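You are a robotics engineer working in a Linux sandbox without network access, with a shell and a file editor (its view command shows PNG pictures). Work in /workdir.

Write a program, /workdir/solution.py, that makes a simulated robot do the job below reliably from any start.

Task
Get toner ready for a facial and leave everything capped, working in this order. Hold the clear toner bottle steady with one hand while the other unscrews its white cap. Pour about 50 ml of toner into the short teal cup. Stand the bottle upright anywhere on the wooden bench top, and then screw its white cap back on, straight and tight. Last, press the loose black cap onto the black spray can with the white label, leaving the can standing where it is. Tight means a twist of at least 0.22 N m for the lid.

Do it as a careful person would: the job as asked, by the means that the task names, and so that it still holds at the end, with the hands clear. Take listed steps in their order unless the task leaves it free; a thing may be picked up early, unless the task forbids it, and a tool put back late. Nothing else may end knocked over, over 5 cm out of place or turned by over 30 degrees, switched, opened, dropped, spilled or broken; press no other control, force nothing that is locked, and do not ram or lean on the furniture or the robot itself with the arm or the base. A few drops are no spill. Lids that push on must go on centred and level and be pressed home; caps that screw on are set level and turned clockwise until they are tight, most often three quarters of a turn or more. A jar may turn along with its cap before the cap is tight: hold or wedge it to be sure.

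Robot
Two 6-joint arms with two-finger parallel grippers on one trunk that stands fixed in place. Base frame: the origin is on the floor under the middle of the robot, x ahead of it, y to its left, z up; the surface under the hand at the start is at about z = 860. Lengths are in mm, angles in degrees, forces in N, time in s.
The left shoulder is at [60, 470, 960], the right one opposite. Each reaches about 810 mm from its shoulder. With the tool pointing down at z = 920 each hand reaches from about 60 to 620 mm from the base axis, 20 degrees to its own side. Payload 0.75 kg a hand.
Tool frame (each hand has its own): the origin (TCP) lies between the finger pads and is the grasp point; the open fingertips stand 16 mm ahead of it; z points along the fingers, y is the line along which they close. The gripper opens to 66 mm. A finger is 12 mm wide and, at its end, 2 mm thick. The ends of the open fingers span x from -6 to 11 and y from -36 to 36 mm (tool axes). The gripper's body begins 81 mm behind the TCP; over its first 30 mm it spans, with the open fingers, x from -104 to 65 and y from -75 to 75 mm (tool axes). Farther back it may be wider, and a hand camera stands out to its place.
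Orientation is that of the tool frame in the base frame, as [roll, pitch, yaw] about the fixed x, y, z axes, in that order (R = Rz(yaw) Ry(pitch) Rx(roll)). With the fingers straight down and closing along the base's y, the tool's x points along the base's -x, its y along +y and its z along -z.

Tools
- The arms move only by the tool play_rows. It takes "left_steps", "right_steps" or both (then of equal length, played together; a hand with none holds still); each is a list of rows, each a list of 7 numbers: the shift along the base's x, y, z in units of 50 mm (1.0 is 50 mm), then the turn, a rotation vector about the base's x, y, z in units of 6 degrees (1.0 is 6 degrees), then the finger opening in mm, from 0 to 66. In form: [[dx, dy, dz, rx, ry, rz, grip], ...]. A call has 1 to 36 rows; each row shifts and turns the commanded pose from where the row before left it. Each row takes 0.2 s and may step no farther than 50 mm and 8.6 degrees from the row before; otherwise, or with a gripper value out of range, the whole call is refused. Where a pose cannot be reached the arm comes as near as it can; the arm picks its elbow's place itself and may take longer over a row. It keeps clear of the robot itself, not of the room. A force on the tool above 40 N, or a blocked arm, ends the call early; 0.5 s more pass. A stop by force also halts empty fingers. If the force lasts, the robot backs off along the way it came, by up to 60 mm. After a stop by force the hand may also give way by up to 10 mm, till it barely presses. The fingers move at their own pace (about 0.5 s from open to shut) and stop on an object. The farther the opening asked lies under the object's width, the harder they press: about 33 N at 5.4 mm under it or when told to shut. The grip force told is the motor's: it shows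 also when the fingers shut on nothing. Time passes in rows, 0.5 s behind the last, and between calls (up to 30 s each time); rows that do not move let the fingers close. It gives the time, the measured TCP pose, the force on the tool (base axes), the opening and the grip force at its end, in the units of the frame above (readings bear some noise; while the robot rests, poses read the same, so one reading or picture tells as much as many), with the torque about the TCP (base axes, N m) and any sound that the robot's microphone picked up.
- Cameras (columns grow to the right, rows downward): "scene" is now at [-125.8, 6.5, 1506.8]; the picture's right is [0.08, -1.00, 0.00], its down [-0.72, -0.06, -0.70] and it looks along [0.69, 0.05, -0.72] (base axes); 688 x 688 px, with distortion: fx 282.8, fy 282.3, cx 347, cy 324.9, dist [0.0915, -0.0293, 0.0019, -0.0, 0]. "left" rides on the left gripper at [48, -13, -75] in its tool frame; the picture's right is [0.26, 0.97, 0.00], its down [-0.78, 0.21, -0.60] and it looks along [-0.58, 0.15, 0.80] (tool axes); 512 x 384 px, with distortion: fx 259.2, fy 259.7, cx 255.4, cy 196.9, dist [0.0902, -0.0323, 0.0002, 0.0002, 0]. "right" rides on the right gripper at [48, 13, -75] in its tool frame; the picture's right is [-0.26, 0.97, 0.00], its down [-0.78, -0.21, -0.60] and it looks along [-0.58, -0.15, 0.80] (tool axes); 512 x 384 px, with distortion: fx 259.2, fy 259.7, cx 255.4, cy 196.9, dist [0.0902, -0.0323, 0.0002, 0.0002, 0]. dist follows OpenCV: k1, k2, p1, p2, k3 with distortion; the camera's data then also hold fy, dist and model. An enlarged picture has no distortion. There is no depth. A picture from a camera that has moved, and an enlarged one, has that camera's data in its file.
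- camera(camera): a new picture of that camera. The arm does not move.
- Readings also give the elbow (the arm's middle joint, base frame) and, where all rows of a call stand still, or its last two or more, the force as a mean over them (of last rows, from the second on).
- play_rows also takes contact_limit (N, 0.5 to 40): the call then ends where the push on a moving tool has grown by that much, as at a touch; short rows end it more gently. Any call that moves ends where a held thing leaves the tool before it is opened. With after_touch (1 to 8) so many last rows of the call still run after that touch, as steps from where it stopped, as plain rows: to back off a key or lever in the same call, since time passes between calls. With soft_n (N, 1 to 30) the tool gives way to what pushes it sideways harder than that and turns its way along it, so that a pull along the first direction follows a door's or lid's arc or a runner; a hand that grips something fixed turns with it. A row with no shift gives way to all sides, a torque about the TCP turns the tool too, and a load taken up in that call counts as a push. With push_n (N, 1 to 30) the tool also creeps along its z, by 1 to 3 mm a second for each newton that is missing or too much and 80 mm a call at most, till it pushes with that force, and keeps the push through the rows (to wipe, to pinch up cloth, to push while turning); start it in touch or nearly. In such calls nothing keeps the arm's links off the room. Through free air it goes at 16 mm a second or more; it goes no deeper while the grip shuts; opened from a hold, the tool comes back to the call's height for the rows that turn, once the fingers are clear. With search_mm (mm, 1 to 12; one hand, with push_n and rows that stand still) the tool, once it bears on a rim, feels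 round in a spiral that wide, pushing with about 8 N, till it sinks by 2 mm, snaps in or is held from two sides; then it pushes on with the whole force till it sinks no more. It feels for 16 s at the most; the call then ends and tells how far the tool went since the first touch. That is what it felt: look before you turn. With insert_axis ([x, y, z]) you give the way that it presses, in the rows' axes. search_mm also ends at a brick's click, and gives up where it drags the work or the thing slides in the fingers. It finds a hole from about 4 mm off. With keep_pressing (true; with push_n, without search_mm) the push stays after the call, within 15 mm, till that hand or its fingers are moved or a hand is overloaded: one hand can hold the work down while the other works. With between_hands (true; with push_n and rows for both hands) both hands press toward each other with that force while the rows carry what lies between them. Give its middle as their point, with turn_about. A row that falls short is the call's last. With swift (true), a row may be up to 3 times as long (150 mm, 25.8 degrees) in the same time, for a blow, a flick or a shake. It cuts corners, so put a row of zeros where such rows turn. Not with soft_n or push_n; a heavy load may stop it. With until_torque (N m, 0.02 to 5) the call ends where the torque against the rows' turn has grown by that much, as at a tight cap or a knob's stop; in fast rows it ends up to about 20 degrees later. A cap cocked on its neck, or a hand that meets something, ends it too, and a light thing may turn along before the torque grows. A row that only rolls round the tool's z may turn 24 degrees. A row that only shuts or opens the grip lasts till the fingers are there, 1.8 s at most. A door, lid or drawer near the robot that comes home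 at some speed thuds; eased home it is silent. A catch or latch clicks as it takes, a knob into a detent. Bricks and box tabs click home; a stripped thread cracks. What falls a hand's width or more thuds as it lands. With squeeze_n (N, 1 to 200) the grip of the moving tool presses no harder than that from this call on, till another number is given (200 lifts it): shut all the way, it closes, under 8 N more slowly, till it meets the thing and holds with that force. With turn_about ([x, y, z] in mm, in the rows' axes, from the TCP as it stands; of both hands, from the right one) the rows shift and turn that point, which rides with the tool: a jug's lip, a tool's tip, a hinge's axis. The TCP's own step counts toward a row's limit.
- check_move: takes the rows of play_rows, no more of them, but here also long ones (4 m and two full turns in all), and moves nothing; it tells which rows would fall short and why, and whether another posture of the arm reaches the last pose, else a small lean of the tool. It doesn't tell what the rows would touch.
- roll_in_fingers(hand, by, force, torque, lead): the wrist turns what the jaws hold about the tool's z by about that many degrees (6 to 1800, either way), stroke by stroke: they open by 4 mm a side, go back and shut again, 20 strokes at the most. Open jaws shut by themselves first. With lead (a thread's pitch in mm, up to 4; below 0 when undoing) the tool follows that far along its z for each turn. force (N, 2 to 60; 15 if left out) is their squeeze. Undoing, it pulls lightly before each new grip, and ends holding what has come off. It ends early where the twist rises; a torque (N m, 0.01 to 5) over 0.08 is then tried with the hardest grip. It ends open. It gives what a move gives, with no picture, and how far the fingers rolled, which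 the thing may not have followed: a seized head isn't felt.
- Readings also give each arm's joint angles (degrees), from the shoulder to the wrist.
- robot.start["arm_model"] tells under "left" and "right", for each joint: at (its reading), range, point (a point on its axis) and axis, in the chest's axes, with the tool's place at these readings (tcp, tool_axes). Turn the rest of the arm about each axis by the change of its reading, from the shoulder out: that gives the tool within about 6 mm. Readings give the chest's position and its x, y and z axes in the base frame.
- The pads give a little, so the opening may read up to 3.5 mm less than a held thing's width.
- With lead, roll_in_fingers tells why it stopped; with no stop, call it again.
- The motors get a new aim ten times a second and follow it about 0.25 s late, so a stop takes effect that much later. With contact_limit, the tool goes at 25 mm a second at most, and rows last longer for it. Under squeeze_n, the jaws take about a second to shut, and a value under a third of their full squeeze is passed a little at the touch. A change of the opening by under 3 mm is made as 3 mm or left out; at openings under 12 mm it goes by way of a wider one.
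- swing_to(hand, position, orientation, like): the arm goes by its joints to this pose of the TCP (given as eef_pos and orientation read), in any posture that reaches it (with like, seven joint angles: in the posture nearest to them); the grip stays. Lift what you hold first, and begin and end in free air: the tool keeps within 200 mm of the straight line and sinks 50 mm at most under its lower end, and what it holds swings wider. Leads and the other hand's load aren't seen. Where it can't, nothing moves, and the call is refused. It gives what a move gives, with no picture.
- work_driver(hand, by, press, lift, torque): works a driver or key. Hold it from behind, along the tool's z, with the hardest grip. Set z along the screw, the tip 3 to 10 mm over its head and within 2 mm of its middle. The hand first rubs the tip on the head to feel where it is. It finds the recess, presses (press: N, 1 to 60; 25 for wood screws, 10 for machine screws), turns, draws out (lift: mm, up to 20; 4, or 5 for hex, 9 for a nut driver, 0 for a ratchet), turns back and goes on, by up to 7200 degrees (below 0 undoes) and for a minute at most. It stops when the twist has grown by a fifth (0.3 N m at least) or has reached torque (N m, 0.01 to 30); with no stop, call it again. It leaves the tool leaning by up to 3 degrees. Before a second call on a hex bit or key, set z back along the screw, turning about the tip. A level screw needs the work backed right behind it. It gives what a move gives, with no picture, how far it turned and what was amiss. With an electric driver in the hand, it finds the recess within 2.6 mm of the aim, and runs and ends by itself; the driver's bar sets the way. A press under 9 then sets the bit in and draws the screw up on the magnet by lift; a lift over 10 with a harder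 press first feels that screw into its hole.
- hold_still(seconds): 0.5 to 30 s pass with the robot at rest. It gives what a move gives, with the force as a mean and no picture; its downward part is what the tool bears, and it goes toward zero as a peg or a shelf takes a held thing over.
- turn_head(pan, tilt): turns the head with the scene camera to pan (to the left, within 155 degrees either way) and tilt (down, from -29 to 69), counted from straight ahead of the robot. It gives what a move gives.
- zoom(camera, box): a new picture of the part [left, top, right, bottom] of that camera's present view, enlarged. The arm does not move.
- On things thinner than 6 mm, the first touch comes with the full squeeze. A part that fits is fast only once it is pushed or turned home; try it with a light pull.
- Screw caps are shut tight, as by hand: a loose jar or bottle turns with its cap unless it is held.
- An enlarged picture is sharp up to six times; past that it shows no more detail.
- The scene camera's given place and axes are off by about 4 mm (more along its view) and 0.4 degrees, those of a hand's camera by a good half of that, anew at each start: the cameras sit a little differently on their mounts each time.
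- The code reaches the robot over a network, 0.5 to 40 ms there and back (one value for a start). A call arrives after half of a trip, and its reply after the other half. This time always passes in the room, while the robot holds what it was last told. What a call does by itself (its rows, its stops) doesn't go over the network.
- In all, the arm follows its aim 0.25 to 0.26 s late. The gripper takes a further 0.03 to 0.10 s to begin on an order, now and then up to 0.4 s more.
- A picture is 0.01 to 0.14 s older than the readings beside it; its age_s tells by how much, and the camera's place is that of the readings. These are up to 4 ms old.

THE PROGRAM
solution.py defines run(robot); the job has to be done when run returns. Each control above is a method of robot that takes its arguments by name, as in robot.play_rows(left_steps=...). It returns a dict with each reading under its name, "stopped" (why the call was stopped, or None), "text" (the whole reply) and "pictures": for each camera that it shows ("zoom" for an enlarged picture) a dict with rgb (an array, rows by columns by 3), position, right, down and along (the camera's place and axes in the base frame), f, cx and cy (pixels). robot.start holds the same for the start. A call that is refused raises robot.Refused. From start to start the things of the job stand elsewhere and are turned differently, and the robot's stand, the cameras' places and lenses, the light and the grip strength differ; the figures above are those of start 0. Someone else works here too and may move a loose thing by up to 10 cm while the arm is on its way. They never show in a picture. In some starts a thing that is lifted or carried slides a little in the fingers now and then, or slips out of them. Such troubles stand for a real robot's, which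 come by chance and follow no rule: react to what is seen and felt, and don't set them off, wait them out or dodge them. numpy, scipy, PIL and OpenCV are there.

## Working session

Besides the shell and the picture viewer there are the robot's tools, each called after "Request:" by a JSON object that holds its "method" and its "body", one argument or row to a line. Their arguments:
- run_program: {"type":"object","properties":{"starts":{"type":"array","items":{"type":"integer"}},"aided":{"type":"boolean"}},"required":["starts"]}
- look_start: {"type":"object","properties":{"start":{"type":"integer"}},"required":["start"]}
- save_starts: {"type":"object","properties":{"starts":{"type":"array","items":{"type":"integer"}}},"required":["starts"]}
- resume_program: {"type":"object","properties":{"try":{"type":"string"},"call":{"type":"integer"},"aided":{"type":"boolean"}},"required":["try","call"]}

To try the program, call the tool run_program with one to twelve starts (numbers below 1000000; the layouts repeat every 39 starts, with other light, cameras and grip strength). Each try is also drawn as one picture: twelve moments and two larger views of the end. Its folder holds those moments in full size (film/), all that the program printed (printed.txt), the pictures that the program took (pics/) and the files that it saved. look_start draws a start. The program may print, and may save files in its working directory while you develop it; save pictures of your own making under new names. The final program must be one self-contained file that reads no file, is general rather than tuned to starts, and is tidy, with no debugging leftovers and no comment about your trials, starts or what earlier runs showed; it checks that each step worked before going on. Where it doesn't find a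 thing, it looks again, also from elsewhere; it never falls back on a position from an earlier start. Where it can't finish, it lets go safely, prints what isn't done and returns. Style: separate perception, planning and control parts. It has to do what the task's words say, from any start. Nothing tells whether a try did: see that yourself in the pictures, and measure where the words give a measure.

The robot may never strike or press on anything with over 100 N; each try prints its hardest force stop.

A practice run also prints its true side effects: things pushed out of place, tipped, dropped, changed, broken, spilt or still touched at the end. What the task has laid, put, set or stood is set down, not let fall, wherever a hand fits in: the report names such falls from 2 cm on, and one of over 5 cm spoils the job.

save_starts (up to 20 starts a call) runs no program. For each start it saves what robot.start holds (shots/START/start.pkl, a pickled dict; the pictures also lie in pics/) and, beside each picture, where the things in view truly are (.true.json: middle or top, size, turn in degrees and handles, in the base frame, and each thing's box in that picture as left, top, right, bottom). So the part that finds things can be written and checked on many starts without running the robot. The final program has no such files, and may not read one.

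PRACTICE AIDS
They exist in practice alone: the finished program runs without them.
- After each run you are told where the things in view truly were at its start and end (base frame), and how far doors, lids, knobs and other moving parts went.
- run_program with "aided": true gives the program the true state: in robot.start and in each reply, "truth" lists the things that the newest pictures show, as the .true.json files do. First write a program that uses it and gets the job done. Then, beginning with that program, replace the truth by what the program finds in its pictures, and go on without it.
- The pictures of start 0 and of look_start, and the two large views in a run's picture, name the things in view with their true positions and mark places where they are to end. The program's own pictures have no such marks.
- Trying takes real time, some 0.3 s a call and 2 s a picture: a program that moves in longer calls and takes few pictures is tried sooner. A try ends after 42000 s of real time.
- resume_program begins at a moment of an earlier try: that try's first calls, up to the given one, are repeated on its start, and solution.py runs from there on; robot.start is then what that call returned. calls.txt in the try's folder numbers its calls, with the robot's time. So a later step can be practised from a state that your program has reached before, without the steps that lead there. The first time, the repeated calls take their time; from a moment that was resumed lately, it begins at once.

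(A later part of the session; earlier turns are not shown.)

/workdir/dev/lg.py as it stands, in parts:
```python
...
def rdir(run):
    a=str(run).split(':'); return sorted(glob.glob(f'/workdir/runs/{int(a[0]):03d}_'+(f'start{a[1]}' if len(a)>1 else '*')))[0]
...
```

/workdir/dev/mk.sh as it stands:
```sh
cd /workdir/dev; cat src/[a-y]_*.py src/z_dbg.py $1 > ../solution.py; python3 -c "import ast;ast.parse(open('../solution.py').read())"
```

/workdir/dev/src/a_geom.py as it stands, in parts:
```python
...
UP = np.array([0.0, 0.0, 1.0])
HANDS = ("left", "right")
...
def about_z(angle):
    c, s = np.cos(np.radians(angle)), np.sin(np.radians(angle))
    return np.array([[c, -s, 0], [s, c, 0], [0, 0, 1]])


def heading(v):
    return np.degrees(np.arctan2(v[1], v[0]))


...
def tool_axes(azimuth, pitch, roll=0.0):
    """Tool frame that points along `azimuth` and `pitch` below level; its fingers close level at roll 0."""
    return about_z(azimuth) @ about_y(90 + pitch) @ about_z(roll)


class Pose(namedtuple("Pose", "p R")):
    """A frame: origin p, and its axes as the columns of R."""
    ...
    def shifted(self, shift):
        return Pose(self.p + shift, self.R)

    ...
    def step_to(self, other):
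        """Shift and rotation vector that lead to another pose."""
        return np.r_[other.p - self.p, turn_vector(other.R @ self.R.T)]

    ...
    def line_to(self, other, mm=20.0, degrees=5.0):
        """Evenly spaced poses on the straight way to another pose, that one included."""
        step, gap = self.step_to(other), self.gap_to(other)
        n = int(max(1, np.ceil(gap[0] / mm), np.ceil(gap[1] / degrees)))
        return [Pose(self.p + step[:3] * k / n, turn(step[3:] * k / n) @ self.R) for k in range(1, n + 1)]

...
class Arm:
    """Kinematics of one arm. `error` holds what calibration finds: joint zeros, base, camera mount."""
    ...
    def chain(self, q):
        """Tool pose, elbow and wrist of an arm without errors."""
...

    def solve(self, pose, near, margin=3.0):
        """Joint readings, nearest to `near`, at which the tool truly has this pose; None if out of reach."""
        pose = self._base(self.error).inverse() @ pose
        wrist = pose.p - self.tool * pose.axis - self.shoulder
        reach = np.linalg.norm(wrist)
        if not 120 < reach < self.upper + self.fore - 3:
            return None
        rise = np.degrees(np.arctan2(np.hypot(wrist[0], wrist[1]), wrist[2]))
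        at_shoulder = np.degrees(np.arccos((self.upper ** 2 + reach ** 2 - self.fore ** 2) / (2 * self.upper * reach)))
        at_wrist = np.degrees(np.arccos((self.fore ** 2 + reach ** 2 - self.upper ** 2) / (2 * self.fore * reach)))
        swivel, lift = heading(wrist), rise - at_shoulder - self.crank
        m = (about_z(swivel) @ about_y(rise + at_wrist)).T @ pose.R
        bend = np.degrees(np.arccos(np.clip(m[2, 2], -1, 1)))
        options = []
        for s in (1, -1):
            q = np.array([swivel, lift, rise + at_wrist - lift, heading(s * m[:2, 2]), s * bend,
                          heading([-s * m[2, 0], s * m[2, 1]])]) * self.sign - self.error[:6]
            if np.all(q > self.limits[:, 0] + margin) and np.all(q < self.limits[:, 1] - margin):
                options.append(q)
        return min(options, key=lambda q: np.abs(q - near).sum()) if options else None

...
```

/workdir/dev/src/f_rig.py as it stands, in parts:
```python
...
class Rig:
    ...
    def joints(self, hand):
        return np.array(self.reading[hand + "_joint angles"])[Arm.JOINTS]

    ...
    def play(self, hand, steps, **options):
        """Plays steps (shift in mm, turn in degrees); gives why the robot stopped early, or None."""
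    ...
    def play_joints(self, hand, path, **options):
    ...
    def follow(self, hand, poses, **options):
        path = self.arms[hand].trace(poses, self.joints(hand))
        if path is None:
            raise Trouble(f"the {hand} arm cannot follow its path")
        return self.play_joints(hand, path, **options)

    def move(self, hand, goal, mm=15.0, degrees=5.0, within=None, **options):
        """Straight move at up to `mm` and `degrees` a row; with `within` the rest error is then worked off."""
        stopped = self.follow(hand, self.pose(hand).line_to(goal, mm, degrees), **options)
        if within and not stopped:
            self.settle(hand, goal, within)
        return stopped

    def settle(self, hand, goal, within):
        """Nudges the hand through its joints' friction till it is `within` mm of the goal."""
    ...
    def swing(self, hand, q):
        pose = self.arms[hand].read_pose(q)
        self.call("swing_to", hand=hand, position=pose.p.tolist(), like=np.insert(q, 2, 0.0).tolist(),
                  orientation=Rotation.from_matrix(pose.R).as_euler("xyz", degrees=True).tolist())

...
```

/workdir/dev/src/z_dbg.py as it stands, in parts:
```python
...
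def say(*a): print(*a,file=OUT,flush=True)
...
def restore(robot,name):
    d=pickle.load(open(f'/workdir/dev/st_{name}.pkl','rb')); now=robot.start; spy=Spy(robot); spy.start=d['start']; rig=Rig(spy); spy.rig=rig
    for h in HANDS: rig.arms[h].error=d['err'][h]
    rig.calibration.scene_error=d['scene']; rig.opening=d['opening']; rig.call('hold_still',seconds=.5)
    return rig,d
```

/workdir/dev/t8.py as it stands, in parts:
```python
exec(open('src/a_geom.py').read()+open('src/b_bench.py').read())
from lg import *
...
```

```bash
cd /workdir/dev; cat src/f_rig.py src/z_dbg.py e3.py e5.py; cat truth.py lg.py dv.py; cat t14.py
```

```text
# ======================================================================================
# Control: motions and pictures in true coordinates
# ======================================================================================

OPEN, SHUT = 66.0, 0.0


class Rig:
    """The robot with its calibration applied."""

    def __init__(self, robot):
        self.robot = robot
        self.reading = robot.start
        self.arms = {hand: Arm(robot.start, hand) for hand in HANDS}
        self.calibration = Calibration(self.arms)
        self.opening = dict.fromkeys(HANDS, OPEN)
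        self.lenses = dict(robot.start["pictures"])

    # ---- readings

    def joints(self, hand):
        return np.array(self.reading[hand + "_joint angles"])[Arm.JOINTS]

    def read_pose(self, hand):
        axes = Rotation.from_euler("xyz", self.reading[hand + "_orientation"], degrees=True).as_matrix()
        return Pose(np.array(self.reading[hand + "_eef_pos"]), axes)

    def pose(self, hand):
        return self.arms[hand].correction(self.joints(hand)) @ self.read_pose(hand)

    def width(self, hand):
        return self.reading[hand + "_grip_width"]

    def force(self, hand):
        return np.array(self.reading.get(hand + "_mean force", self.reading[hand + "_contact_force"]))

    # ---- motions

    def call(self, control, **arguments):
        self.reading = getattr(self.robot, control)(**arguments)
        return self.reading

    def play(self, hand, steps, **options):
        """Plays steps (shift in mm, turn in degrees); gives why the robot stopped early, or None."""
        rows = [[*map(float, step[:3] / 50), *map(float, step[3:] / 6), self.opening[hand]] for step in np.array(steps)]
        for first in range(0, len(rows), 36):
            stopped = self.call("play_rows", **{hand + "_steps": rows[first:first + 36]}, **options)["stopped"]
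            if stopped:
                return stopped
        return None

    def play_joints(self, hand, path, **options):
        arm = self.arms[hand]
        poses = [arm.read_pose(q) for q in [self.joints(hand), *path]]
        offset = poses[0].inverse() @ self.read_pose(hand)
        poses[0] = poses[0] @ offset
        steps = []
        for start, end in zip(poses, poses[1:]):
            way = [start, *start.line_to(end, 45, 8)]
            steps += [a.step_to(b) for a, b in zip(way, way[1:])]
        return self.play(hand, steps, **options)

    def follow(self, hand, poses, **options):
        path = self.arms[hand].trace(poses, self.joints(hand))
        if path is None:
            raise Trouble(f"the {hand} arm cannot follow its path")
        return self.play_joints(hand, path, **options)

    def move(self, hand, goal, mm=15.0, degrees=5.0, within=None, **options):
        """Straight move at up to `mm` and `degrees` a row; with `within` the rest error is then worked off."""
        stopped = self.follow(hand, self.pose(hand).line_to(goal, mm, degrees), **options)
        if within and not stopped:
            self.settle(hand, goal, within)
        return stopped

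    def settle(self, hand, goal, within):
        """Nudges the hand through its joints' friction till it is `within` mm of the goal."""
        for _ in range(10):
            shift, angle = self.pose(hand).gap_to(goal)
            if shift < within and angle < within:
                return True
            if shift > 25 or self.play(hand, [self.pose(hand).step_to(goal)]):
                break
        return False

    def swing(self, hand, q):
        pose = self.arms[hand].read_pose(q)
        self.call("swing_to", hand=hand, position=pose.p.tolist(), like=np.insert(q, 2, 0.0).tolist(),
                  orientation=Rotation.from_matrix(pose.R).as_euler("xyz", degrees=True).tolist())

    def grip(self, hand, opening, **options):
        self.opening[hand] = float(opening)
        self.play(hand, np.zeros((3, 6)), **options)

    # ---- pictures

    def _view(self, camera, picture):
        if camera == "scene":
            return self.calibration.scene_view(picture)
        return self.calibration.hand_view(camera, self.joints(camera), picture)

    def picture(self, camera):
        self.lenses[camera] = self.robot.camera(camera=camera)["pictures"][camera]
        return self._view(camera, self.lenses[camera])

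    def lens(self, camera):
        """What the camera would see now, without taking a picture."""
        view = self._view(camera, self.lenses[camera])
        if camera == "scene":
            return view
        start = self.robot.start
        axes = Rotation.from_euler("xyz", start[camera + "_orientation"], degrees=True).as_matrix()
        mount = Pose(np.array(start[camera + "_eef_pos"]), axes).inverse() @ View(start["pictures"][camera]).given
        return view.at(self.arms[camera].camera_pose(self.joints(camera), self.read_pose(camera) @ mount))

    def zoom(self, camera, point, radius):
        """An enlarged picture of a ball in space."""
        lens = self.lens(camera)
        ring = point + radius * np.r_[lens.pose.R.T[:2], -lens.pose.R.T[:2]]
        pixels = lens.project(ring)
        half = lens.size / 2 * np.clip(np.max(np.ptp(pixels, axis=0) / lens.size), 1 / 6, 1)
        middle = np.clip((pixels.min(0) + pixels.max(0)) / 2, half, lens.size - half)
        box = [float(v) for v in np.clip(np.r_[middle - half, middle + half], 0, np.r_[lens.size, lens.size])]
        return self._view(camera, self.robot.zoom(camera=camera, box=box)["pictures"]["zoom"])


import pickle, os, time
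np.set_printoptions(suppress=True,linewidth=200,precision=2)
LOG=[]; TAG=['']; OUT=open('dbg.txt','w')
def say(*a): print(*a,file=OUT,flush=True)
class Spy:
    def __init__(s,robot):
        s._r=robot; s.start=robot.start; s.Refused=robot.Refused; s.n=0; s.rig=None; s.truth={}
    def __getattr__(s,name):
        f=getattr(s._r,name)
        def g(**kw):
            s.n+=1; r=f(**kw)
            for t in r.get('truth') or []: s.truth[t['name']]=t
            if name in('camera','zoom'):
                pic=list(r['pictures'].values())[0]; v=s.rig._view(kw['camera'],pic)
                LOG.append(dict(tag=f'{s.n}:{TAG[0]}',cam=kw['camera']+('_zoom' if name=='zoom' else ''),pic=pic,pose=tuple(v.pose),truth=r.get('truth'),
                    tool={h:tuple(s.rig.pose(h)) for h in HANDS},read={k:v for k,v in s.rig.reading.items() if k not in('pictures','truth','arm_model')}))
            else:
                extra=[l for l in r['text'].split('\n') if not l.startswith(('left_','right_','chest','head','t:')) and 'joints allow' not in l]
                if extra or r['stopped']: say('   !',s.n,name,r['stopped'],extra)
            return r
        return g
def show(rig,h,tag=''):
    r=rig.reading; P=rig.pose(h); say(f"[{rig.robot.n} t{r['t']}]",tag,h,P.p,'z',P.axis,'F',rig.force(h),'T',r[h+'_torque'],'g',r[h+'_grip_width'],r[h+'_finger_force'],'q',rig.joints(h).round(0))
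def truth(rig,names=('toner bottle','lid')):
    rig.picture('scene')
    for n in names:
        t=rig.robot.truth.get(n); say('      truth',{k:v for k,v in t.items() if k not in('size','box')})
    return rig.robot.truth
def savelog(): pickle.dump(LOG,open('log.pkl','wb'))
def dump(rig,name,**kw):
    pickle.dump(dict(start=rig.robot.start,err={h:rig.arms[h].error for h in HANDS},scene=rig.calibration.scene_error,opening=rig.opening,**kw),open(f'/workdir/dev/st_{name}.pkl','wb'))
def restore(robot,name):
    d=pickle.load(open(f'/workdir/dev/st_{name}.pkl','rb')); now=robot.start; spy=Spy(robot); spy.start=d['start']; rig=Rig(spy); spy.rig=rig
    for h in HANDS: rig.arms[h].error=d['err'][h]
    rig.calibration.scene_error=d['scene']; rig.opening=d['opening']; rig.call('hold_still',seconds=.5)
    return rig,d
def calib(rig):
    for h in HANDS:
        a=rig.arms[h]; rig.swing(h,a.solve(Pose(np.array([230,a.side*560.,1150]),tool_axes(0,90)),np.array([0,0,80,0,100,0])))
    TAG[0]='map'
    views=[rig.zoom('scene',on_bench((x,y)),150) for x in (340,560) for y in (-260,0,260,480)]
    rig.calibration.grain_map=GrainMap(views); TAG[0]='cal'
    for h in HANDS:
        a=rig.arms[h]; s=a.side
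        for x,y,z,daz,pitch,roll in[(330,330,1090,0,90,-60),(300,60,1090,0,90,0),(420,160,1090,0,80,90),(330,40,1090,0,80,-90),(400,60,1130,20,25,100),(330,180,1130,-25,20,-120),(440,300,1110,-20,45,120)]:
            p=np.array([x,y*s,z]); R=tool_axes(heading(p-a.shoulder)+daz*s,pitch,roll*s)
            q=a.solve(Pose(p,R),np.array([45,0,100,0,60 if pitch>40 else -30,roll]))
            rig.swing(h,q); rig.play(h,np.zeros((1,6))); ok=rig.calibration.add(h,rig.joints(h),rig.picture(h).picture); say(h,q.round(0),ok)
        rig.swing(h,a.solve(Pose(np.array([230,a.side*560.,1150]),tool_axes(0,90)),np.array([0,0,80,0,100,0])))
    C=rig.calibration; say([round(C.misfit(t,C.scene_error,rig.arms[t.hand].error).std(),2).item() for t in C.ties]); say(C.scene_error,rig.arms['left'].error,rig.arms['right'].error)
def run(robot):
    spy=Spy(robot); rig=Rig(spy); spy.rig=rig
    try:
        calib(rig); T=truth(rig); dump(rig,'cal0',T=T); say('calibrated at',spy.n)
        for n,zs in(('toner bottle',75),('mixing cup',60),('deodorant can',70),('deodorant can cap',50)):
            TAG[0]=n; rig.zoom('scene',np.array(T[n]['centre']),zs)
        a=rig.arms['right']
        for n in('toner bottle','deodorant can','deodorant can cap'):
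            TAG[0]=n; c=np.array(T[n]['centre']); az=heading(c-a.shoulder)
            for pitch,d,dz in((35,100,70),(70,40,110)):
                R=tool_axes(az,pitch); p=c-d*about_z(az)[:,0]+[0,0,dz+(40 if 'cap' in n else 0)]
                q=a.solve(Pose(p+[0,0,60],R),np.array([45,0,100,0,40,0]))
                if q is None: continue
                rig.swing('right',q); rig.move('right',Pose(p,R),within=.7); say(n,rig.pose('right').gap_to(Pose(p,R)),spy.n); rig.picture('right'); rig.zoom('right',c,75)
                rig.move('right',Pose(p+[0,0,60],R))
    finally: savelog()
def run(robot):
    spy=Spy(robot); rig=Rig(spy); spy.rig=rig; rec=[]
    for h in HANDS:
        a=rig.arms[h]; rig.swing(h,a.solve(Pose(np.array([230,a.side*560.,1150]),tool_axes(0,90)),np.array([0,0,80,0,100,0])))
    for h in HANDS:
        a=rig.arms[h]; s=a.side
        for k,(x,y,z,daz,pitch,roll) in enumerate([(330,60,1080,0,90,0),(300,330,1090,0,90,-60),(400,60,1120,0,5,0),(400,330,1120,10,5,80)]):
            p=np.array([x,y*s,z]); R=tool_axes(heading(p-a.shoulder)+daz*s,pitch,roll*s)
            q=a.solve(Pose(p,R),np.array([45,0,100,0,60 if pitch>40 else -30,roll]))
            rig.swing(h,q); cmd=q.copy(); w=np.array([1,-1,-1,1,1,1.])
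            def note(): r=rig.reading; rec.append(dict(h=h,k=k,cmd=cmd.copy(),q=a.solve(rig.read_pose(h),rig.joints(h)),qr=rig.joints(h),F=rig.force(h),T=np.array(r[h+'_torque']),t=r['t']))
            note()
            for dq in [0]+[.3]*9+[0,0]+[-.3]*14+[0,0]+[1.5,1.5,0,-1.5,-1.5,0,.6,0,0]:
                new=cmd+dq*w; rig.play(h,[a.read_pose(cmd).step_to(a.read_pose(new))]); cmd=new; note()
        rig.swing(h,a.solve(Pose(np.array([230,a.side*560.,1150]),tool_axes(0,90)),np.array([0,0,80,0,100,0])))
    pickle.dump(rec,open('rec.pkl','wb'))
import json,pickle,glob,os
def truth(s):
    T={}
    for c in ['scene','left','right']:
        for t in json.load(open(f'/workdir/shots/{s}/pics/000_{c}.true.json'))['things']:
            T.setdefault(t['name'],t)
    return T
def start(s): return pickle.load(open(f'/workdir/shots/{s}/start.pkl','rb'))
import sys,pickle,glob
from PIL import Image, ImageDraw
def rdir(run):
    a=str(run).split(':'); return sorted(glob.glob(f'/workdir/runs/{int(a[0]):03d}_'+(f'start{a[1]}' if len(a)>1 else '*')))[0]
def load(run): return pickle.load(open(rdir(run)+'/log.pkl','rb'))
def montage(ims,labels,cols,size=None,out='/workdir/dev/v.png'):
    ims=[Image.fromarray(i).convert('RGB') for i in ims]
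    if size: ims=[im.resize((size,int(im.height*size/im.width)),Image.LANCZOS) for im in ims]
    w=max(i.width for i in ims); rows=[ims[k:k+cols] for k in range(0,len(ims),cols)]
    W=Image.new('RGB',(w*min(cols,len(ims)),sum(max(i.height for i in r) for r in rows))); y=0;k=0
    for r in rows:
        for j,im in enumerate(r):
            ImageDraw.Draw(im).text((3,3),str(labels[k]),fill=(255,0,0)); W.paste(im,(j*w,y)); k+=1
        y+=max(i.height for i in r)
    W.save(out)
if __name__=='__main__':
    L=load(sys.argv[1])
    if len(sys.argv)==2:
        print(' '.join(f"{i}:{e['cam']}:{e['tag']}" for i,e in enumerate(L)))
    else:
        idx=[int(x) for x in sys.argv[4:]]
        montage([L[i]['pic']['rgb'] for i in idx],[f"{i} {L[i]['tag']}" for i in idx],int(sys.argv[2]),int(sys.argv[3]) or None)
import glob
exec(''.join(open(f).read() for f in sorted(glob.glob('/workdir/dev/src/[a-e]_*.py'))))
from lg import *
np.set_printoptions(suppress=True,linewidth=200,precision=2)
def V(e): return View(e['pic'],Pose(*e['pose']))
def rect(v,base,axis=UP,half=45,lo=-15,hi=165,s=4):
    """picture resampled on the plane through the axis that faces the camera"""
    side=unit(np.cross(base-v.pose.p,axis)); b,a=np.meshgrid(np.arange(hi,lo,-1/s),np.arange(-half,half,1/s),indexing='ij')
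    im,ok=v.sample(base+a[...,None]*side+b[...,None]*axis); im[~ok]=0
    n=np.cross(side,axis)
    def to(P):
        d=P-v.pose.p; t=((base-v.pose.p)@n)/(d@n); H=v.pose.p+d*t[...,None]-base
        return np.stack([(H@side+half)*s,(hi-H@axis)*s],-1)
    return im,to
def rings(im,to,pose,prof,col=(255,0,0),step=6):
    a=np.radians(np.arange(0,360,step))
    for r,z in prof:
        for u,w in to(pose.apply(np.c_[r*np.cos(a),r*np.sin(a),0*a+z])):
            if 0<=u<im.shape[1]-1 and 0<=w<im.shape[0]-1: im[int(round(w)),int(round(u))]=col
def overlay(v,shape,pose,hidden=None,crop=True,size=420,im=None):
    r=EdgeFinder(v,hidden).search(shape,pose,1.5); src=v.rgb
    if r is None: return cv2.resize(src,(size,size))
    uv=v.project(pose.apply(r[0])); c=(uv.min(0)+uv.max(0))/2; h=np.ptp(uv,axis=0).max()*.6; s=size/2/h
    M=np.array([[s,0,size/2-s*c[0]],[0,s,size/2-s*c[1]]]); im=cv2.warpAffine(src,M,(size,size),flags=cv2.INTER_CUBIC)
    for p,f,w in zip(uv,r[2],r[3]):
        if w>.3: cv2.circle(im,tuple(np.round(M@[*f,1]).astype(int).tolist()),1,(0,255,0),-1)
        cv2.circle(im,tuple(np.round(M@[*p,1]).astype(int).tolist()),1,(255,0,0),-1)
    return im
from dv import *
from truth import start
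st=start(0); arms={h:Arm(st,h) for h in HANDS}
def grav(a,q):
    def U(q):
        P,e,w=a.chain(q); return 9.81e-3*(.8*(.7*e[2])+.33*(e[2]*.65+w[2]*.35)+.41*(e[2]*.17+w[2]*.83)+.67*(w[2]+95*P.R[2,2]-10*P.R[2,0]))
    return np.array([(U(q)-U(q+np.eye(6)[j]*.01))/np.radians(.01) for j in range(6)])
for run in ('9:0','9:3'):
    rec=pickle.load(open(rdir(run)+'/rec.pkl','rb'))
    for h in HANDS:
        a=arms[h]
        for k in range(4):
            R=[r for r in rec if r['h']==h and r['k']==k]; off=np.array([r['cmd']-r['qr'] for r in R]); w=np.array([1,-1,-1,1,1,1.])
            A=off[[9,10,11,30,31]].mean(0); B=off[[24,25,26,33,34]].mean(0)
            print(h[0],k,'g',grav(a,R[0]['qr'])[1:5],'neg',np.where(w<0,A,B),'pos',np.where(w<0,B,A))
R=[r for r in rec if r['h']=='right' and r['k']==1]; a=arms['right']
for r in R[:28]: print(r['cmd']-r['qr'],r['q']-r['qr'],a.read_pose(r['cmd']).step_to(a.read_pose(r['q'])))
```

```bash
cd /workdir/dev; python3 t14.py | head -20; ls /workdir/runs /workdir/runs/006_start0; cat /workdir/runs/006_start0/dbg.txt
```

```text
l 0 g [7.2  3.22 0.   0.05] neg [-0.38 -2.54 -0.4   0.04 -0.22 -0.28] pos [ 0.02 -0.3  -0.02  0.24 -0.1   0.08]
l 1 g [3.07 3.32 0.06 0.02] neg [-0.14 -1.58 -0.48 -0.04 -0.38 -0.1 ] pos [0.1  0.24 0.12 0.2  0.02 0.08]
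l 2 g [ 4.81  3.65 -0.    0.63] neg [-0.2  -1.96 -1.   -0.02 -0.8  -0.12] pos [ 0.2   0.1   0.04  0.06 -0.06  0.08]
l 3 g [ 1.78  3.66  0.16 -0.39] neg [-0.08 -1.08 -0.77  0.   -0.1  -0.22] pos [-0.32  0.1   0.01 -0.84  0.02  0.8 ]
r 0 g [ 7.25  3.21 -0.    0.05] neg [-0.25 -2.83  0.12 -0.16 -0.13 -0.04] pos [ 0.09 -0.53  0.08  0.12 -0.31  0.06]
r 1 g [3.05 3.32 0.06 0.02] neg [-0.01 -1.51 -0.72 -0.2  -0.06  0.2 ] pos [ 0.11  0.13 -0.06  0.08  0.26  0.04]
r 2 g [ 4.81  3.65 -0.    0.63] neg [-0.41 -1.81 -0.72 -0.82 -0.57  0.56] pos [ 0.09 -0.31  0.34  0.2  -0.35 -0.08]
r 3 g [ 1.76  3.66  0.15 -0.4 ] neg [-0.38 -1.04 -0.84 -0.53 -0.17  0.29] pos [-0.14  0.26 -0.08 -0.31  0.05  0.37]
l 0 g [7.22 3.22 0.   0.05] neg [-0.14 -2.54 -0.87 -0.18 -0.15 -0.1 ] pos [ 0.2  -0.26 -0.17  0.08  0.21  0.14]
l 1 g [3.07 3.32 0.06 0.02] neg [-0.06 -1.41 -0.81 -0.18 -0.07  0.1 ] pos [ 0.34  0.01 -0.03 -0.02  0.19  0.38]
l 2 g [4.82 3.65 0.   0.63] neg [-0.11 -2.04 -0.88 -0.16 -0.32  0.  ] pos [ 0.19 -0.08 -0.06  0.46 -0.12 -0.3 ]
l 3 g [ 1.77  3.66  0.15 -0.4 ] neg [-0.2  -1.14 -0.83 -0.68 -0.09  0.52] pos [-0.04  0.18  0.09 -0.4   0.19  0.36]
r 0 g [ 7.23  3.22 -0.    0.05] neg [-0.15 -2.26 -0.76 -0.1   0.02 -0.22] pos [ 0.07 -0.34 -0.32  0.38  0.16  0.16]
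r 1 g [3.07 3.32 0.06 0.02] neg [-0.07 -1.44 -0.67 -0.24 -0.23 -0.02] pos [0.05 0.02 0.15 0.18 0.09 0.16]
r 2 g [4.82 3.65 0.   0.63] neg [-0.13 -1.86 -0.89 -0.12 -0.49 -0.12] pos [ 0.13 -0.08  0.05 -0.1  -0.09  0.14]
r 3 g [ 1.77  3.66  0.15 -0.4 ] neg [-0.34 -0.84 -1.03 -0.5  -0.2   0.24] pos [ 0.08  0.06 -0.01 -0.06  0.28  0.04]
[-0.37 -1.52  0.31 -0.   -0.39  0.2 ] [ 0.05 -0.05  0.03 -0.1  -0.02  0.03] [ 1.6   2.9  -5.7  -0.87  1.3   0.58]
[-0.37 -1.52  0.21 -0.   -0.39  0.1 ] [ 0.04 -0.12  0.07 -0.1  -0.09  0.03] [ 1.3   2.7  -6.1  -0.87  1.3   0.48]
[ 0.03 -1.52 -0.19  0.2   0.01  0.2 ] [-0.07  0.01 -0.02  0.05 -0.04  0.03] [ 3.18  0.67 -8.32 -0.97  1.35  0.05]
[ 0.03 -1.62 -0.49  0.3   0.11  0.2 ] [-0.02 -0.05 -0.04 -0.01  0.01  0.09] [ 2.89  0.17 -9.94 -1.24  1.49  0.03]
/workdir/runs:
003_start0
004_start0
005_start0
005_start3
005_start9
006_start0
007_start0
008_start0
008_start3
009_start0
009_start3

/workdir/runs/006_start0:
calls.txt
dbg.txt
film
film.png
log.pkl
pics
printed.txt
solution.py
left [ 27. -10.  96.  -0.  95.  60.] True
left [ 62.  27.  45.  -4. 109.  -1.] True
left [ 43.  18.  61.  -5.  92. -91.] True
left [60. 27. 48. -5. 97. 88.] True
left [ 62.   3.  96. 119. -33. 143.] True
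left [  30.  -21.  124. -111.  -42. -148.] True
left [  16.  -13.  107.   22.   50. -162.] True
right [ 27. -10.  96.   0.  95.  60.] True
right [ 59.  27.  46.   3. 110.  -4.] True
right [ 40.  17.  61.   3.  94. -94.] True
right [57. 26. 47.  3. 99. 85.] True
right [ 59.   2.  96. 127. -30. 140.] True
right [  26.  -21.  124. -103.  -40. -151.] True
right [  13.  -14.  106.   31.   53. -165.] True
[0.37, 0.26, 0.27, 0.31, 0.37, 0.26, 0.32, 0.25, 0.28, 0.34, 0.28, 0.36, 0.28, 0.14]
[ 0.   -7.35  4.04  0.07  0.17  0.16] [-1.53 -0.78 -0.36  4.16 -0.5   2.19  0.52  1.82 -0.91 -0.18  0.68  0.11  0.16  0.65  3.08 -0.15  0.02 -0.01] [ 1.31 -0.17 -0.21 -3.23 -2.95  4.62 -0.52 -0.79 -0.04 -0.21  0.45  0.09  1.62  1.26  4.12 -0.14 -0.15 -0.09]
      truth {'name': 'toner bottle', 'centre': [351.0, 89.0, 929.0], 'yaw': -66.0, 'tilt': 0, 'foot_top_z': [860.0, 998.0]}
      truth {'name': 'lid', 'centre': [351.0, 89.0, 992.0], 'yaw': -66.0, 'tilt': 0, 'foot_top_z': [983.0, 1001.0]}
calibrated at 55
toner bottle (np.float64(2.857979867133928), np.float64(0.6203342412137614)) 71
deodorant can (np.float64(0.551577116874573), np.float64(0.24487535064298419)) 77
deodorant can cap (np.float64(0.28369303490149267), np.float64(0.2177037986502216)) 88
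deodorant can cap (np.float64(0.5975390305487299), np.float64(0.4066919677179688)) 94
```

View /workdir/start0/pics/000_scene.png

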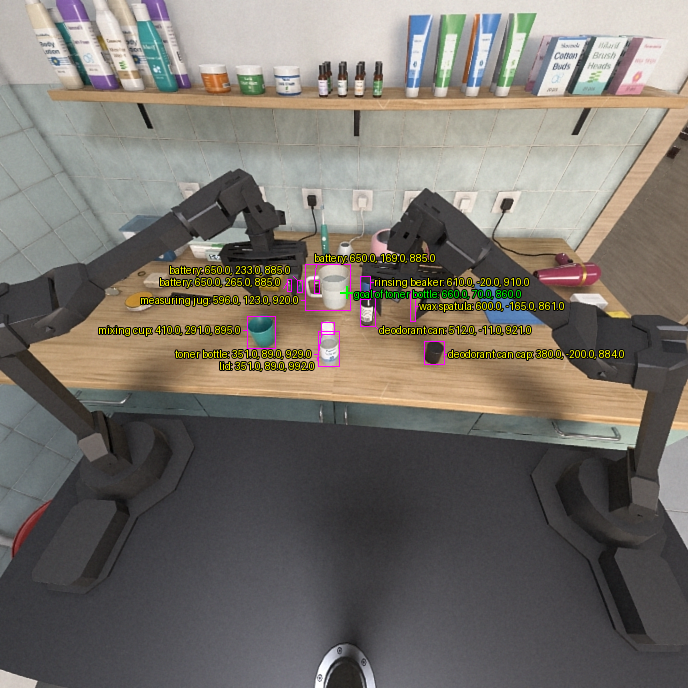

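```bash
cd /workdir/dev; python3 - <<'E'
import re
s=open('src/a_geom.py').read()
s=s.replace('''    def solve(self, pose, near, margin=3.0):''','''    def drag(self, q):
        """By how much a joint's command leads it, against friction and weight, as it turns down and up."""
        pose, elbow, wrist = self.chain(q)
        outward = about_z(self.sign[0] * q[0])[:, 0]
        load = outward @ (0.0083 * (elbow - self.shoulder) + 0.011 * (wrist - self.shoulder) + 0.62 * pose.axis)
        droop = 0.62 * np.cross(UP, pose.axis) @ (pose.R @ about_z(-self.sign[5] * q[5]))[:, 1]
        low = [-0.15, -0.5 - 0.28 * load, -0.75, -0.12, -0.1 - 0.7 * max(droop, 0), -0.08]
        high = [0.12, 0.25 - 0.085 * load, -0.03, 0.12, 0.05 - 0.4 * droop, 0.08]
        return np.array(low), np.array(high)

    def solve(self, pose, near, margin=3.0):''')
open('src/a_geom.py','w').write(s)
s=open('src/f_rig.py').read()
a=s.index('    def play_joints'); b=s.index('    def follow')
s=s[:a]+'''    def play_joints(self, hand, path, **options):
        """Plays a path of joint readings, each command leading its joint by the drag that it will meet."""
        arm, start = self.arms[hand], self.exact_joints(hand)
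        lead, commands = self.lead[hand], [start + self.lead[hand]]
        for before, q in zip([start, *path], path):
            lead = np.clip(lead + 8 * (q - before), *arm.drag(q))
            commands.append(q + lead)
        poses = [arm.read_pose(q) for q in commands]
        steps = []
        for first, last in zip(poses, poses[1:]):
            way = [first, *first.line_to(last, 45, 8)]
            steps += [a.step_to(b) for a, b in zip(way, way[1:])]
        stopped = self.play(hand, steps, **options)
        end = self.exact_joints(hand)
        stuck = np.abs(end - start) < 0.15
        self.lead[hand] = np.clip(lead + stuck * (path[-1] - end), *arm.drag(end))
        return stopped

'''+s[b:]
s=s.replace('''    def read_pose(self, hand):''','''    def exact_joints(self, hand):
        """The joints as the finer reading of the tool's pose has them."""
        q = self.arms[hand].solve(self.pose(hand), self.joints(hand), margin=-5)
        return self.joints(hand) if q is None or np.abs(q - self.joints(hand)).max() > 3 else q

    def read_pose(self, hand):''')
s=s.replace('''        self.lenses =''','''        self.lead = {hand: np.zeros(6) for hand in HANDS}
        self.lenses =''')
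s=s.replace("self.play(hand, [self.pose(hand).step_to(goal)])","self.follow(hand, [goal])")
s=s.replace('''as_euler("xyz", degrees=True).tolist())
''','''as_euler("xyz", degrees=True).tolist())
        self.lead[hand] = np.clip(q - self.joints(hand), *self.arms[hand].drag(q))
''')
open('src/f_rig.py','w').write(s)
E
cat > t15.py <<'E'
from dv import *
from truth import start
st=start(0); arms={h:Arm(st,h) for h in HANDS}
rec=pickle.load(open(rdir('9:3')+'/rec.pkl','rb'))
for h in HANDS:
  for k in range(4):
    R=[r for r in rec if r['h']==h and r['k']==k]; print(h,k,R[0]['qr'],*arms[h].drag(R[0]['qr']))
E
python3 t15.py
cat > e6.py <<'E'
def run(robot):
    rig,d=restore(robot,'cal0'); rng=np.random.default_rng(0)
    for h in HANDS:
        a=rig.arms[h]; s=a.side
        for k,(x,y,z,daz,pitch,roll) in enumerate([(330,80,1100,0,90,0),(330,250,1100,0,70,0),(400,60,1120,0,15,0)]):
            p=np.array([x,y*s,z]); R=tool_axes(heading(p-a.shoulder)+daz*s,pitch,roll*s)
            q=a.solve(Pose(p,R),np.array([45,0,100,0,60 if pitch>40 else -30,roll]))
            rig.swing(h,q); G=Pose(p,R); say(h,k,q.round(0))
            for dp in [(0,0,0),(0,0,-30),(0,0,30),(0,0,-3),(2,0,0),(0,2,0),(-2,0,0),(0,-2,0),(0,0,2),(-20,0,0),(0,20,0),(0,0,-10),(1,1,0),(-1,-1,0)]:
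                G=G.shifted(np.array(dp)); rig.move(h,G,mm=8); e=G.step_to(rig.pose(h)); n=rig.robot.n; rig.settle(h,G,.6); say('  ',dp,e,'then',rig.robot.n-n,G.step_to(rig.pose(h))[:3])
        rig.swing(h,a.solve(Pose(np.array([230,a.side*560.,1150]),tool_axes(0,90)),np.array([0,0,80,0,100,0])))
E
sh mk.sh e6.py
```

```text
left 0 [ 56.5  31.3  41.7  -0.1 108.1  -0.3] [-0.15 -2.5  -0.75 -0.12 -0.1  -0.08] [ 0.12 -0.36 -0.03  0.12  0.05  0.08]
left 1 [ 30.4 -13.7 100.4   0.1  94.9  59.4] [-0.15 -1.35 -0.75 -0.12 -0.1  -0.08] [ 0.12 -0.01 -0.03  0.12  0.06  0.08]
left 2 [ 50.3   0.2 114.1   0.3 -18.9  -0.2] [-0.15 -1.84 -0.75 -0.12 -0.53 -0.08] [ 0.12 -0.16 -0.03  0.12 -0.2   0.08]
left 3 [  33.9  -29.9  142.5 -125.    26.1   50.1] [-0.15 -0.98 -0.75 -0.12 -0.1  -0.08] [ 0.12  0.1  -0.03  0.12  0.21  0.08]
right 0 [ 56.4  31.4  41.6   0.1 108.1  -0.2] [-0.15 -2.5  -0.75 -0.12 -0.1  -0.08] [ 0.12 -0.36 -0.03  0.12  0.05  0.08]
right 1 [ 30.6 -13.7 100.2   0.   95.1  59.8] [-0.15 -1.35 -0.75 -0.12 -0.1  -0.08] [ 0.12 -0.01 -0.03  0.12  0.06  0.08]
right 2 [ 50.2   0.2 113.9   0.8 -18.2  -0.5] [-0.15 -1.84 -0.75 -0.12 -0.53 -0.08] [ 0.12 -0.16 -0.03  0.12 -0.2   0.08]
right 3 [  33.9  -29.9  142.5 -125.2   26.3   50.3] [-0.15 -0.98 -0.75 -0.12 -0.1  -0.08] [ 0.12  0.1  -0.03  0.12  0.21  0.08]
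```

Request:
{"method": "resume_program", "body": {
  "try": "006_start0",
  "call": 55,
  "aided": true
}}

```text
start 0: the program crashed; ended at 543 s after 595 calls; force stops 0; side effects: none; picture: runs/010_start0/film.png
truly, at the start (base frame, mm): toner bottle middle [351.0, 89.0, 929.0], turned -66.0 degrees; mixing cup middle [410.0, 291.0, 895.0], turned -123.0 degrees; care bench top top [660.0, 70.0, 860.0], turned -90.0 degrees; deodorant can middle [512.0, -11.0, 921.0], turned 147.0 degrees; lid middle [351.0, 89.0, 992.0], turned -66.0 degrees; deodorant can cap middle [380.0, -200.0, 884.0], turned -90.0 degrees; measuring jug middle [596.0, 123.0, 920.0], turned -80.0 degrees; rinsing beaker middle [610.0, -20.0, 910.0], turned -90.0 degrees; battery middle [650.0, 169.0, 885.0], turned -90.0 degrees; battery middle [650.0, 201.0, 885.0], turned -90.0 degrees; wax spatula middle [600.0, -165.0, 861.0], turned -94.0 degrees; battery middle [650.0, 233.0, 885.0], turned -90.0 degrees; battery middle [650.0, 265.0, 885.0], turned -90.0 degrees
truly, at the end (base frame, mm): toner bottle middle [351.0, 89.0, 929.0], turned -66.0 degrees; mixing cup middle [410.0, 291.0, 895.0], turned -123.0 degrees; deodorant can middle [512.0, -11.0, 921.0], turned 147.0 degrees; lid middle [351.0, 89.0, 992.0], turned -66.0 degrees; deodorant can cap middle [380.0, -200.0, 884.0], turned -90.0 degrees; rinsing beaker middle [610.0, -20.0, 910.0], turned -90.0 degrees; measuring jug middle [596.0, 123.0, 920.0], turned -80.0 degrees; wax pot middle [692.0, -56.0, 898.0], turned -110.0 degrees; blush brush middle [639.0, -245.0, 874.0], turned -85.0 degrees; battery middle [650.0, 169.0, 885.0], turned -90.0 degrees
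truly, parts that move: battery tester switch turns from -7 (shut) to 7 (open) degrees: -7 at the start, -7 to -7 on the way, -7 at the end; wax warmer dial turns from 0 (shut) to 180 (open) degrees: 0 at the start, 0 to 0 on the way, 0 at the end
Traceback (most recent call last):
  File "solution.py", line 797, in run
    G=G.shifted(np.array(dp)); rig.move(h,G,mm=8); e=G.step_to(rig.pose(h)); n=rig.robot.n; rig.settle(h,G,.6); say('  ',dp,e,'then',rig.robot.n-n,G.step_to(rig.pose(h))[:3])
                                                                                            ~~~~~~~~~~^^^^^^^^
  File "solution.py", line 706, in settle
    if shift > 25 or self.follow(hand, [goal]):
                     ~~~~~~~~~~~^^^^^^^^^^^^^^
  File "solution.py", line 690, in follow
    raise Trouble(f"the {hand} arm cannot follow its path")
<run_path>.Trouble: the right arm cannot follow its path
```

```bash
cd /workdir; cat runs/010_start0/dbg.txt
```

```text
left 0 [ 58.  29.  42.  -5. 111.  -2.]
   (0, 0, 0) [ 0.03 -0.75 -1.03  0.07  0.11  0.04] then 10 [-1.02 -0.12  2.02]
   (0, 0, -30) [ 1.59  0.86 -0.84  0.35  0.34  0.04] then 5 [0.06 0.04 0.19]
   (0, 0, 30) [-0.64  0.45  1.72 -0.08 -0.24 -0.15] then 10 [-0.03  0.61  0.28]
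   (0, 0, -3) [ 0.32 -0.01 -2.22  0.05  0.13  0.13] then 10 [-0.42  0.63  0.45]
   (2, 0, 0) [ 1.63  0.78  2.19 -0.38 -0.54  0.01] then 10 [-0.65  0.06 -0.69]
   (0, 2, 0) [-0.38 -0.7  -0.15  0.04  0.09 -0.11] then 1 [-0.41 -0.2   0.13]
   (-2, 0, 0) [ 0.57 -0.13 -0.47  0.01 -0.03 -0.07] then 1 [ 0.06 -0.23 -0.23]
   (0, -2, 0) [ 0.2   1.1   0.45 -0.16 -0.25  0.35] then 10 [ 0.55 -0.38  2.05]
   (0, 0, 2) [ 0.16 -1.27  2.49 -0.41 -0.44 -0.02] then 10 [ 0.25 -0.47  4.58]
   (-20, 0, 0) [-0.18  0.7  -4.23  0.37  0.55 -0.36] then 10 [ 0.33  0.97 -0.92]
   (0, 20, 0) [0.48 1.17 0.22 0.05 0.01 0.11] then 10 [ 0.27  0.76 -0.4 ]
   (0, 0, -10) [-1.22  0.54  1.11  0.5   0.22 -0.09] then 10 [ 1.19 -0.4  -1.05]
   (1, 1, 0) [-0.83  0.09 -0.48  0.24  0.06  0.07] then 10 [0.56 0.5  0.85]
   (-1, -1, 0) [ 0.05  0.8   2.13 -0.26  0.08 -0.03] then 2 [-0.35  0.19 -0.14]
left 1 [ 42. -14. 101.  -5.  75.  -1.]
   (0, 0, 0) [-0.96  0.84 -0.71 -0.06 -0.12 -0.08] then 3 [-0.13 -0.15  0.32]
   (0, 0, -30) [ 1.5   1.58 -1.78  0.04  0.24 -0.15] then 5 [-0.38  0.02 -0.01]
   (0, 0, 30) [-1.6   0.51 -2.6   0.59 -0.09  0.28] then 6 [ 0.1  -0.46 -0.13]
   (0, 0, -3) [-0.8   0.42 -0.37  0.22  0.45  0.04] then 4 [ 0.14 -0.32  0.15]
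   (2, 0, 0) [ 0.77  0.3   0.13 -0.07 -0.15 -0.04] then 3 [-0.16 -0.05 -0.36]
   (0, 2, 0) [ 0.97 -0.09 -0.97  0.2   0.12 -0.07] then 1 [0.24 0.09 0.46]
   (-2, 0, 0) [ 0.36  0.27 -0.3  -0.08  0.1  -0.13] then 0 [ 0.36  0.27 -0.3 ]
   (0, -2, 0) [-1.6  -0.45  0.13 -0.11 -0.01  0.32] then 10 [1.18 0.88 0.87]
   (0, 0, 2) [ 0.39 -0.57  1.39 -0.05 -0.24  0.05] then 1 [0.18 0.05 0.33]
   (-20, 0, 0) [ 0.22 -2.01 -1.85  0.56  0.24 -0.54] then 7 [-0.37 -0.12  0.11]
   (0, 20, 0) [-0.12 -0.42 -0.61 -0.13  0.19  0.17] then 2 [-0.03  0.39 -0.06]
   (0, 0, -10) [ 0.75  0.9   2.19 -0.02  0.03 -0.06] then 10 [-0.9  -0.37 -0.28]
   (1, 1, 0) [-0.51 -0.03 -0.41  0.12  0.17 -0.04] then 8 [ 0.56 -0.06 -0.17]
   (-1, -1, 0) [ 0.75  0.62  0.06 -0.15  0.16  0.11] then 7 [-0.25  0.11  0.36]
left 2 [ 53.  -1. 108.  16.  -2. -23.]
   (0, 0, 0) [ 0.76  0.49 -2.05  0.21  0.12  0.11] then 10 [-0.14 -0.26  2.03]
   (0, 0, -30) [1.88 0.84 0.16 0.03 0.08 0.29] then 10 [-0.37 -0.07 -0.63]
   (0, 0, 30) [ 0.44 -0.54  0.37 -0.2   0.22 -0.27] then 10 [-0.66  0.55 -0.53]
   (0, 0, -3) [-0.61  1.33  2.05 -0.32 -0.26 -0.  ] then 3 [-0.   -0.26 -0.3 ]
   (2, 0, 0) [-0.28 -0.48 -0.94 -0.01 -0.02 -0.15] then 7 [0.15 0.19 0.5 ]
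   (0, 2, 0) [-1.2  -0.6  -1.7  -0.13  0.42  0.04] then 4 [-0.18 -0.12 -0.41]
   (-2, 0, 0) [ 1.6  -0.76 -0.49  0.06 -0.   -0.3 ] then 10 [ 0.49  0.51 -0.46]
   (0, -2, 0) [ 0.24  0.08 -1.63  0.01  0.05  0.03] then 9 [-0.01  0.14 -0.23]
   (0, 0, 2) [ 0.41 -0.4  -0.93  0.17  0.11 -0.17] then 10 [-0.77 -0.47  0.45]
   (-20, 0, 0) [ 1.76 -0.93  0.89 -0.17 -0.43 -0.53] then 1 [-0.26  0.23  0.12]
   (0, 20, 0) [-0.99 -1.02  0.1   0.55  0.2   0.5 ] then 5 [ 0.33  0.2  -0.2 ]
   (0, 0, -10) [-0.28 -0.11 -1.06  0.43  0.44  0.42] then 10 [0.01 0.06 1.49]
   (1, 1, 0) [ 0.76 -0.1   1.66  0.1  -0.07  0.24] then 6 [0.22 0.29 0.01]
   (-1, -1, 0) [ 0.71  0.6   0.17 -0.16  0.03 -0.04] then 1 [-0.18 -0.25  0.35]
right 0 [ 54.  28.  42.   3. 113.  -5.]
   (0, 0, 0) [ 0.29  0.71  0.13 -0.14  0.09  0.04] then 10 [0.89 0.72 0.73]
   (0, 0, -30) [-0.86 -1.12  0.69 -0.19  0.19  0.06] then 10 [-0.58 -0.57 -3.58]
   (0, 0, 30) [0.32 1.04 2.13 0.09 0.07 0.13] then 10 [-0.    0.87  0.17]
   (0, 0, -3) [ 0.13  0.17  0.49 -0.2  -0.24 -0.08] then 0 [0.13 0.17 0.49]
   (2, 0, 0) [ 0.17 -0.91  1.3   0.2   0.08 -0.1 ] then 10 [-0.13 -0.57 -3.98]
   (0, 2, 0) [ 0.96  0.05  3.62  0.2  -0.34 -0.03] then 6 [ 0.23  0.41 -0.28]
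   (-2, 0, 0) [-0.89 -1.02 -0.33 -0.13  0.07  0.11] then 3 [ 0.16  0.3  -0.45]
   (0, -2, 0) [ 1.37  0.79  0.49 -0.11 -0.29 -0.18] then 4 [-0.38 -0.22  0.03]
   (0, 0, 2) [ 0.76 -0.49 -1.94 -0.01  0.09 -0.08] then 6 [ 0.5  -0.04  0.29]
   (-20, 0, 0) [ 0.26 -0.58 -1.18 -0.45  0.33  0.18] then 5 [-0.53 -0.03  0.21]
   (0, 20, 0) [ 1.57  0.49 -1.05 -0.02 -0.09 -0.19] then 3 [-0.23  0.09  0.21]
   (0, 0, -10) [ 0.06  0.09 -0.57 -0.03  0.08 -0.14] then 0 [ 0.06  0.09 -0.57]
   (1, 1, 0) [ 0.01 -0.52 -1.36 -0.17  0.04 -0.14] then 1 [ 0.16 -0.01 -0.14]
   (-1, -1, 0) [-2.27  0.95  1.65  0.14 -0.01  0.15] then 10 [-0.73  0.37 -2.95]
right 1 [ 38. -15. 101.   3.  77.  -4.]
   (0, 0, 0) [-0.3  -0.8  -1.24 -0.21 -0.05 -0.08] then 10 [ 1.1  -0.04  0.19]
   (0, 0, -30) [ 0.99 -0.7   0.58 -0.04 -0.27  0.13] then 10 [0.74 0.51 0.83]
   (0, 0, 30) [-0.33  1.19 -2.1  -0.08 -0.33  0.31] then 3 [-0.45  0.07 -0.3 ]
   (0, 0, -3) [ 0.05  0.52  0.36  0.17 -0.33  0.28] then 2 [-0.13 -0.14  0.48]
   (2, 0, 0) [ 1.5  -0.83  0.81 -0.13 -0.18  0.03] then 10 [-0.31  0.18  0.02]
   (0, 2, 0) [ 1.69  0.04 -0.4  -0.08  0.09 -0.21] then 5 [-0.23 -0.24 -0.44]
   (-2, 0, 0) [-0.25  0.37 -0.1   0.08  0.07 -0.07] then 0 [-0.25  0.37 -0.1 ]
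   (0, -2, 0) [-0.86 -0.11  0.44  0.13  0.   -0.07] then 10 [ 0.41 -0.63  1.1 ]
   (0, 0, 2) [-1.27  0.36  1.33  0.08  0.09 -0.11] then 2 [ 0.45 -0.24  0.11]
   (-20, 0, 0) [-0.37 -0.12  1.64 -0.09 -0.11  0.29] then 5 [ 0.57 -0.1   0.11]
   (0, 20, 0) [-0.72  0.1  -0.42  0.12  0.36 -0.15] then 10 [ 0.03 -0.16 -0.56]
   (0, 0, -10) [ 0.82  0.06 -0.47 -0.32 -0.17  0.27] then 10 [ 0.23  0.96 -0.35]
   (1, 1, 0) [-0.48  0.01 -0.19  0.17  0.15 -0.06] then 0 [-0.48  0.01 -0.19]
   (-1, -1, 0) [-0.99 -0.99  0.84  0.12 -0.19 -0.04] then 6 [-0.46  0.02  0.3 ]
right 2 [ 49.  -1. 109.   8.   1. -10.]
   (0, 0, 0) [ 0.87 -0.05 -2.47 -0.07  0.06 -0.2 ] then 10 [ 0.51 -0.28  1.2 ]
   (0, 0, -30) [ 0.07 -1.65  1.55 -0.19  0.14 -0.16] then 10 [-1.4   1.25 -1.1 ]
   (0, 0, 30) [ 0.71 -2.35 -3.25  0.05  0.38 -0.34] then 10 [ 0.36 -0.71 -0.85]
   (0, 0, -3) [ 0.51 -0.97 -1.54 -0.28 -0.09  0.  ] then 6 [ 0.47 -0.26  0.13]
   (2, 0, 0) [ 0.38 -0.89 -0.05  0.03  0.01 -0.32] then 10 [-0.15 -1.   -0.57]
   ! 566 play_rows None ["right hand out of reach, approached as far as the arm can: row 1 (row 1: the arm can't take that pose from this posture; short by 4.0 mm and 1.0 degrees)"]
   (0, 2, 0) [-0.07  0.49 -0.71 -0.14 -0.26  0.08] then 10 [ 0.57 -0.45 -3.7 ]
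   (-2, 0, 0) [0.18 0.86 1.6  0.31 0.06 0.09] then 7 [0.18 0.26 0.3 ]
   (0, -2, 0) [ 0.12  0.72  0.19  0.09 -0.07 -0.05] then 10 [ 1.01  0.07 -1.07]
   (0, 0, 2) [ 0.16  0.06 -0.95  0.06  0.24 -0.11] then 1 [-0.26 -0.07  0.28]
```

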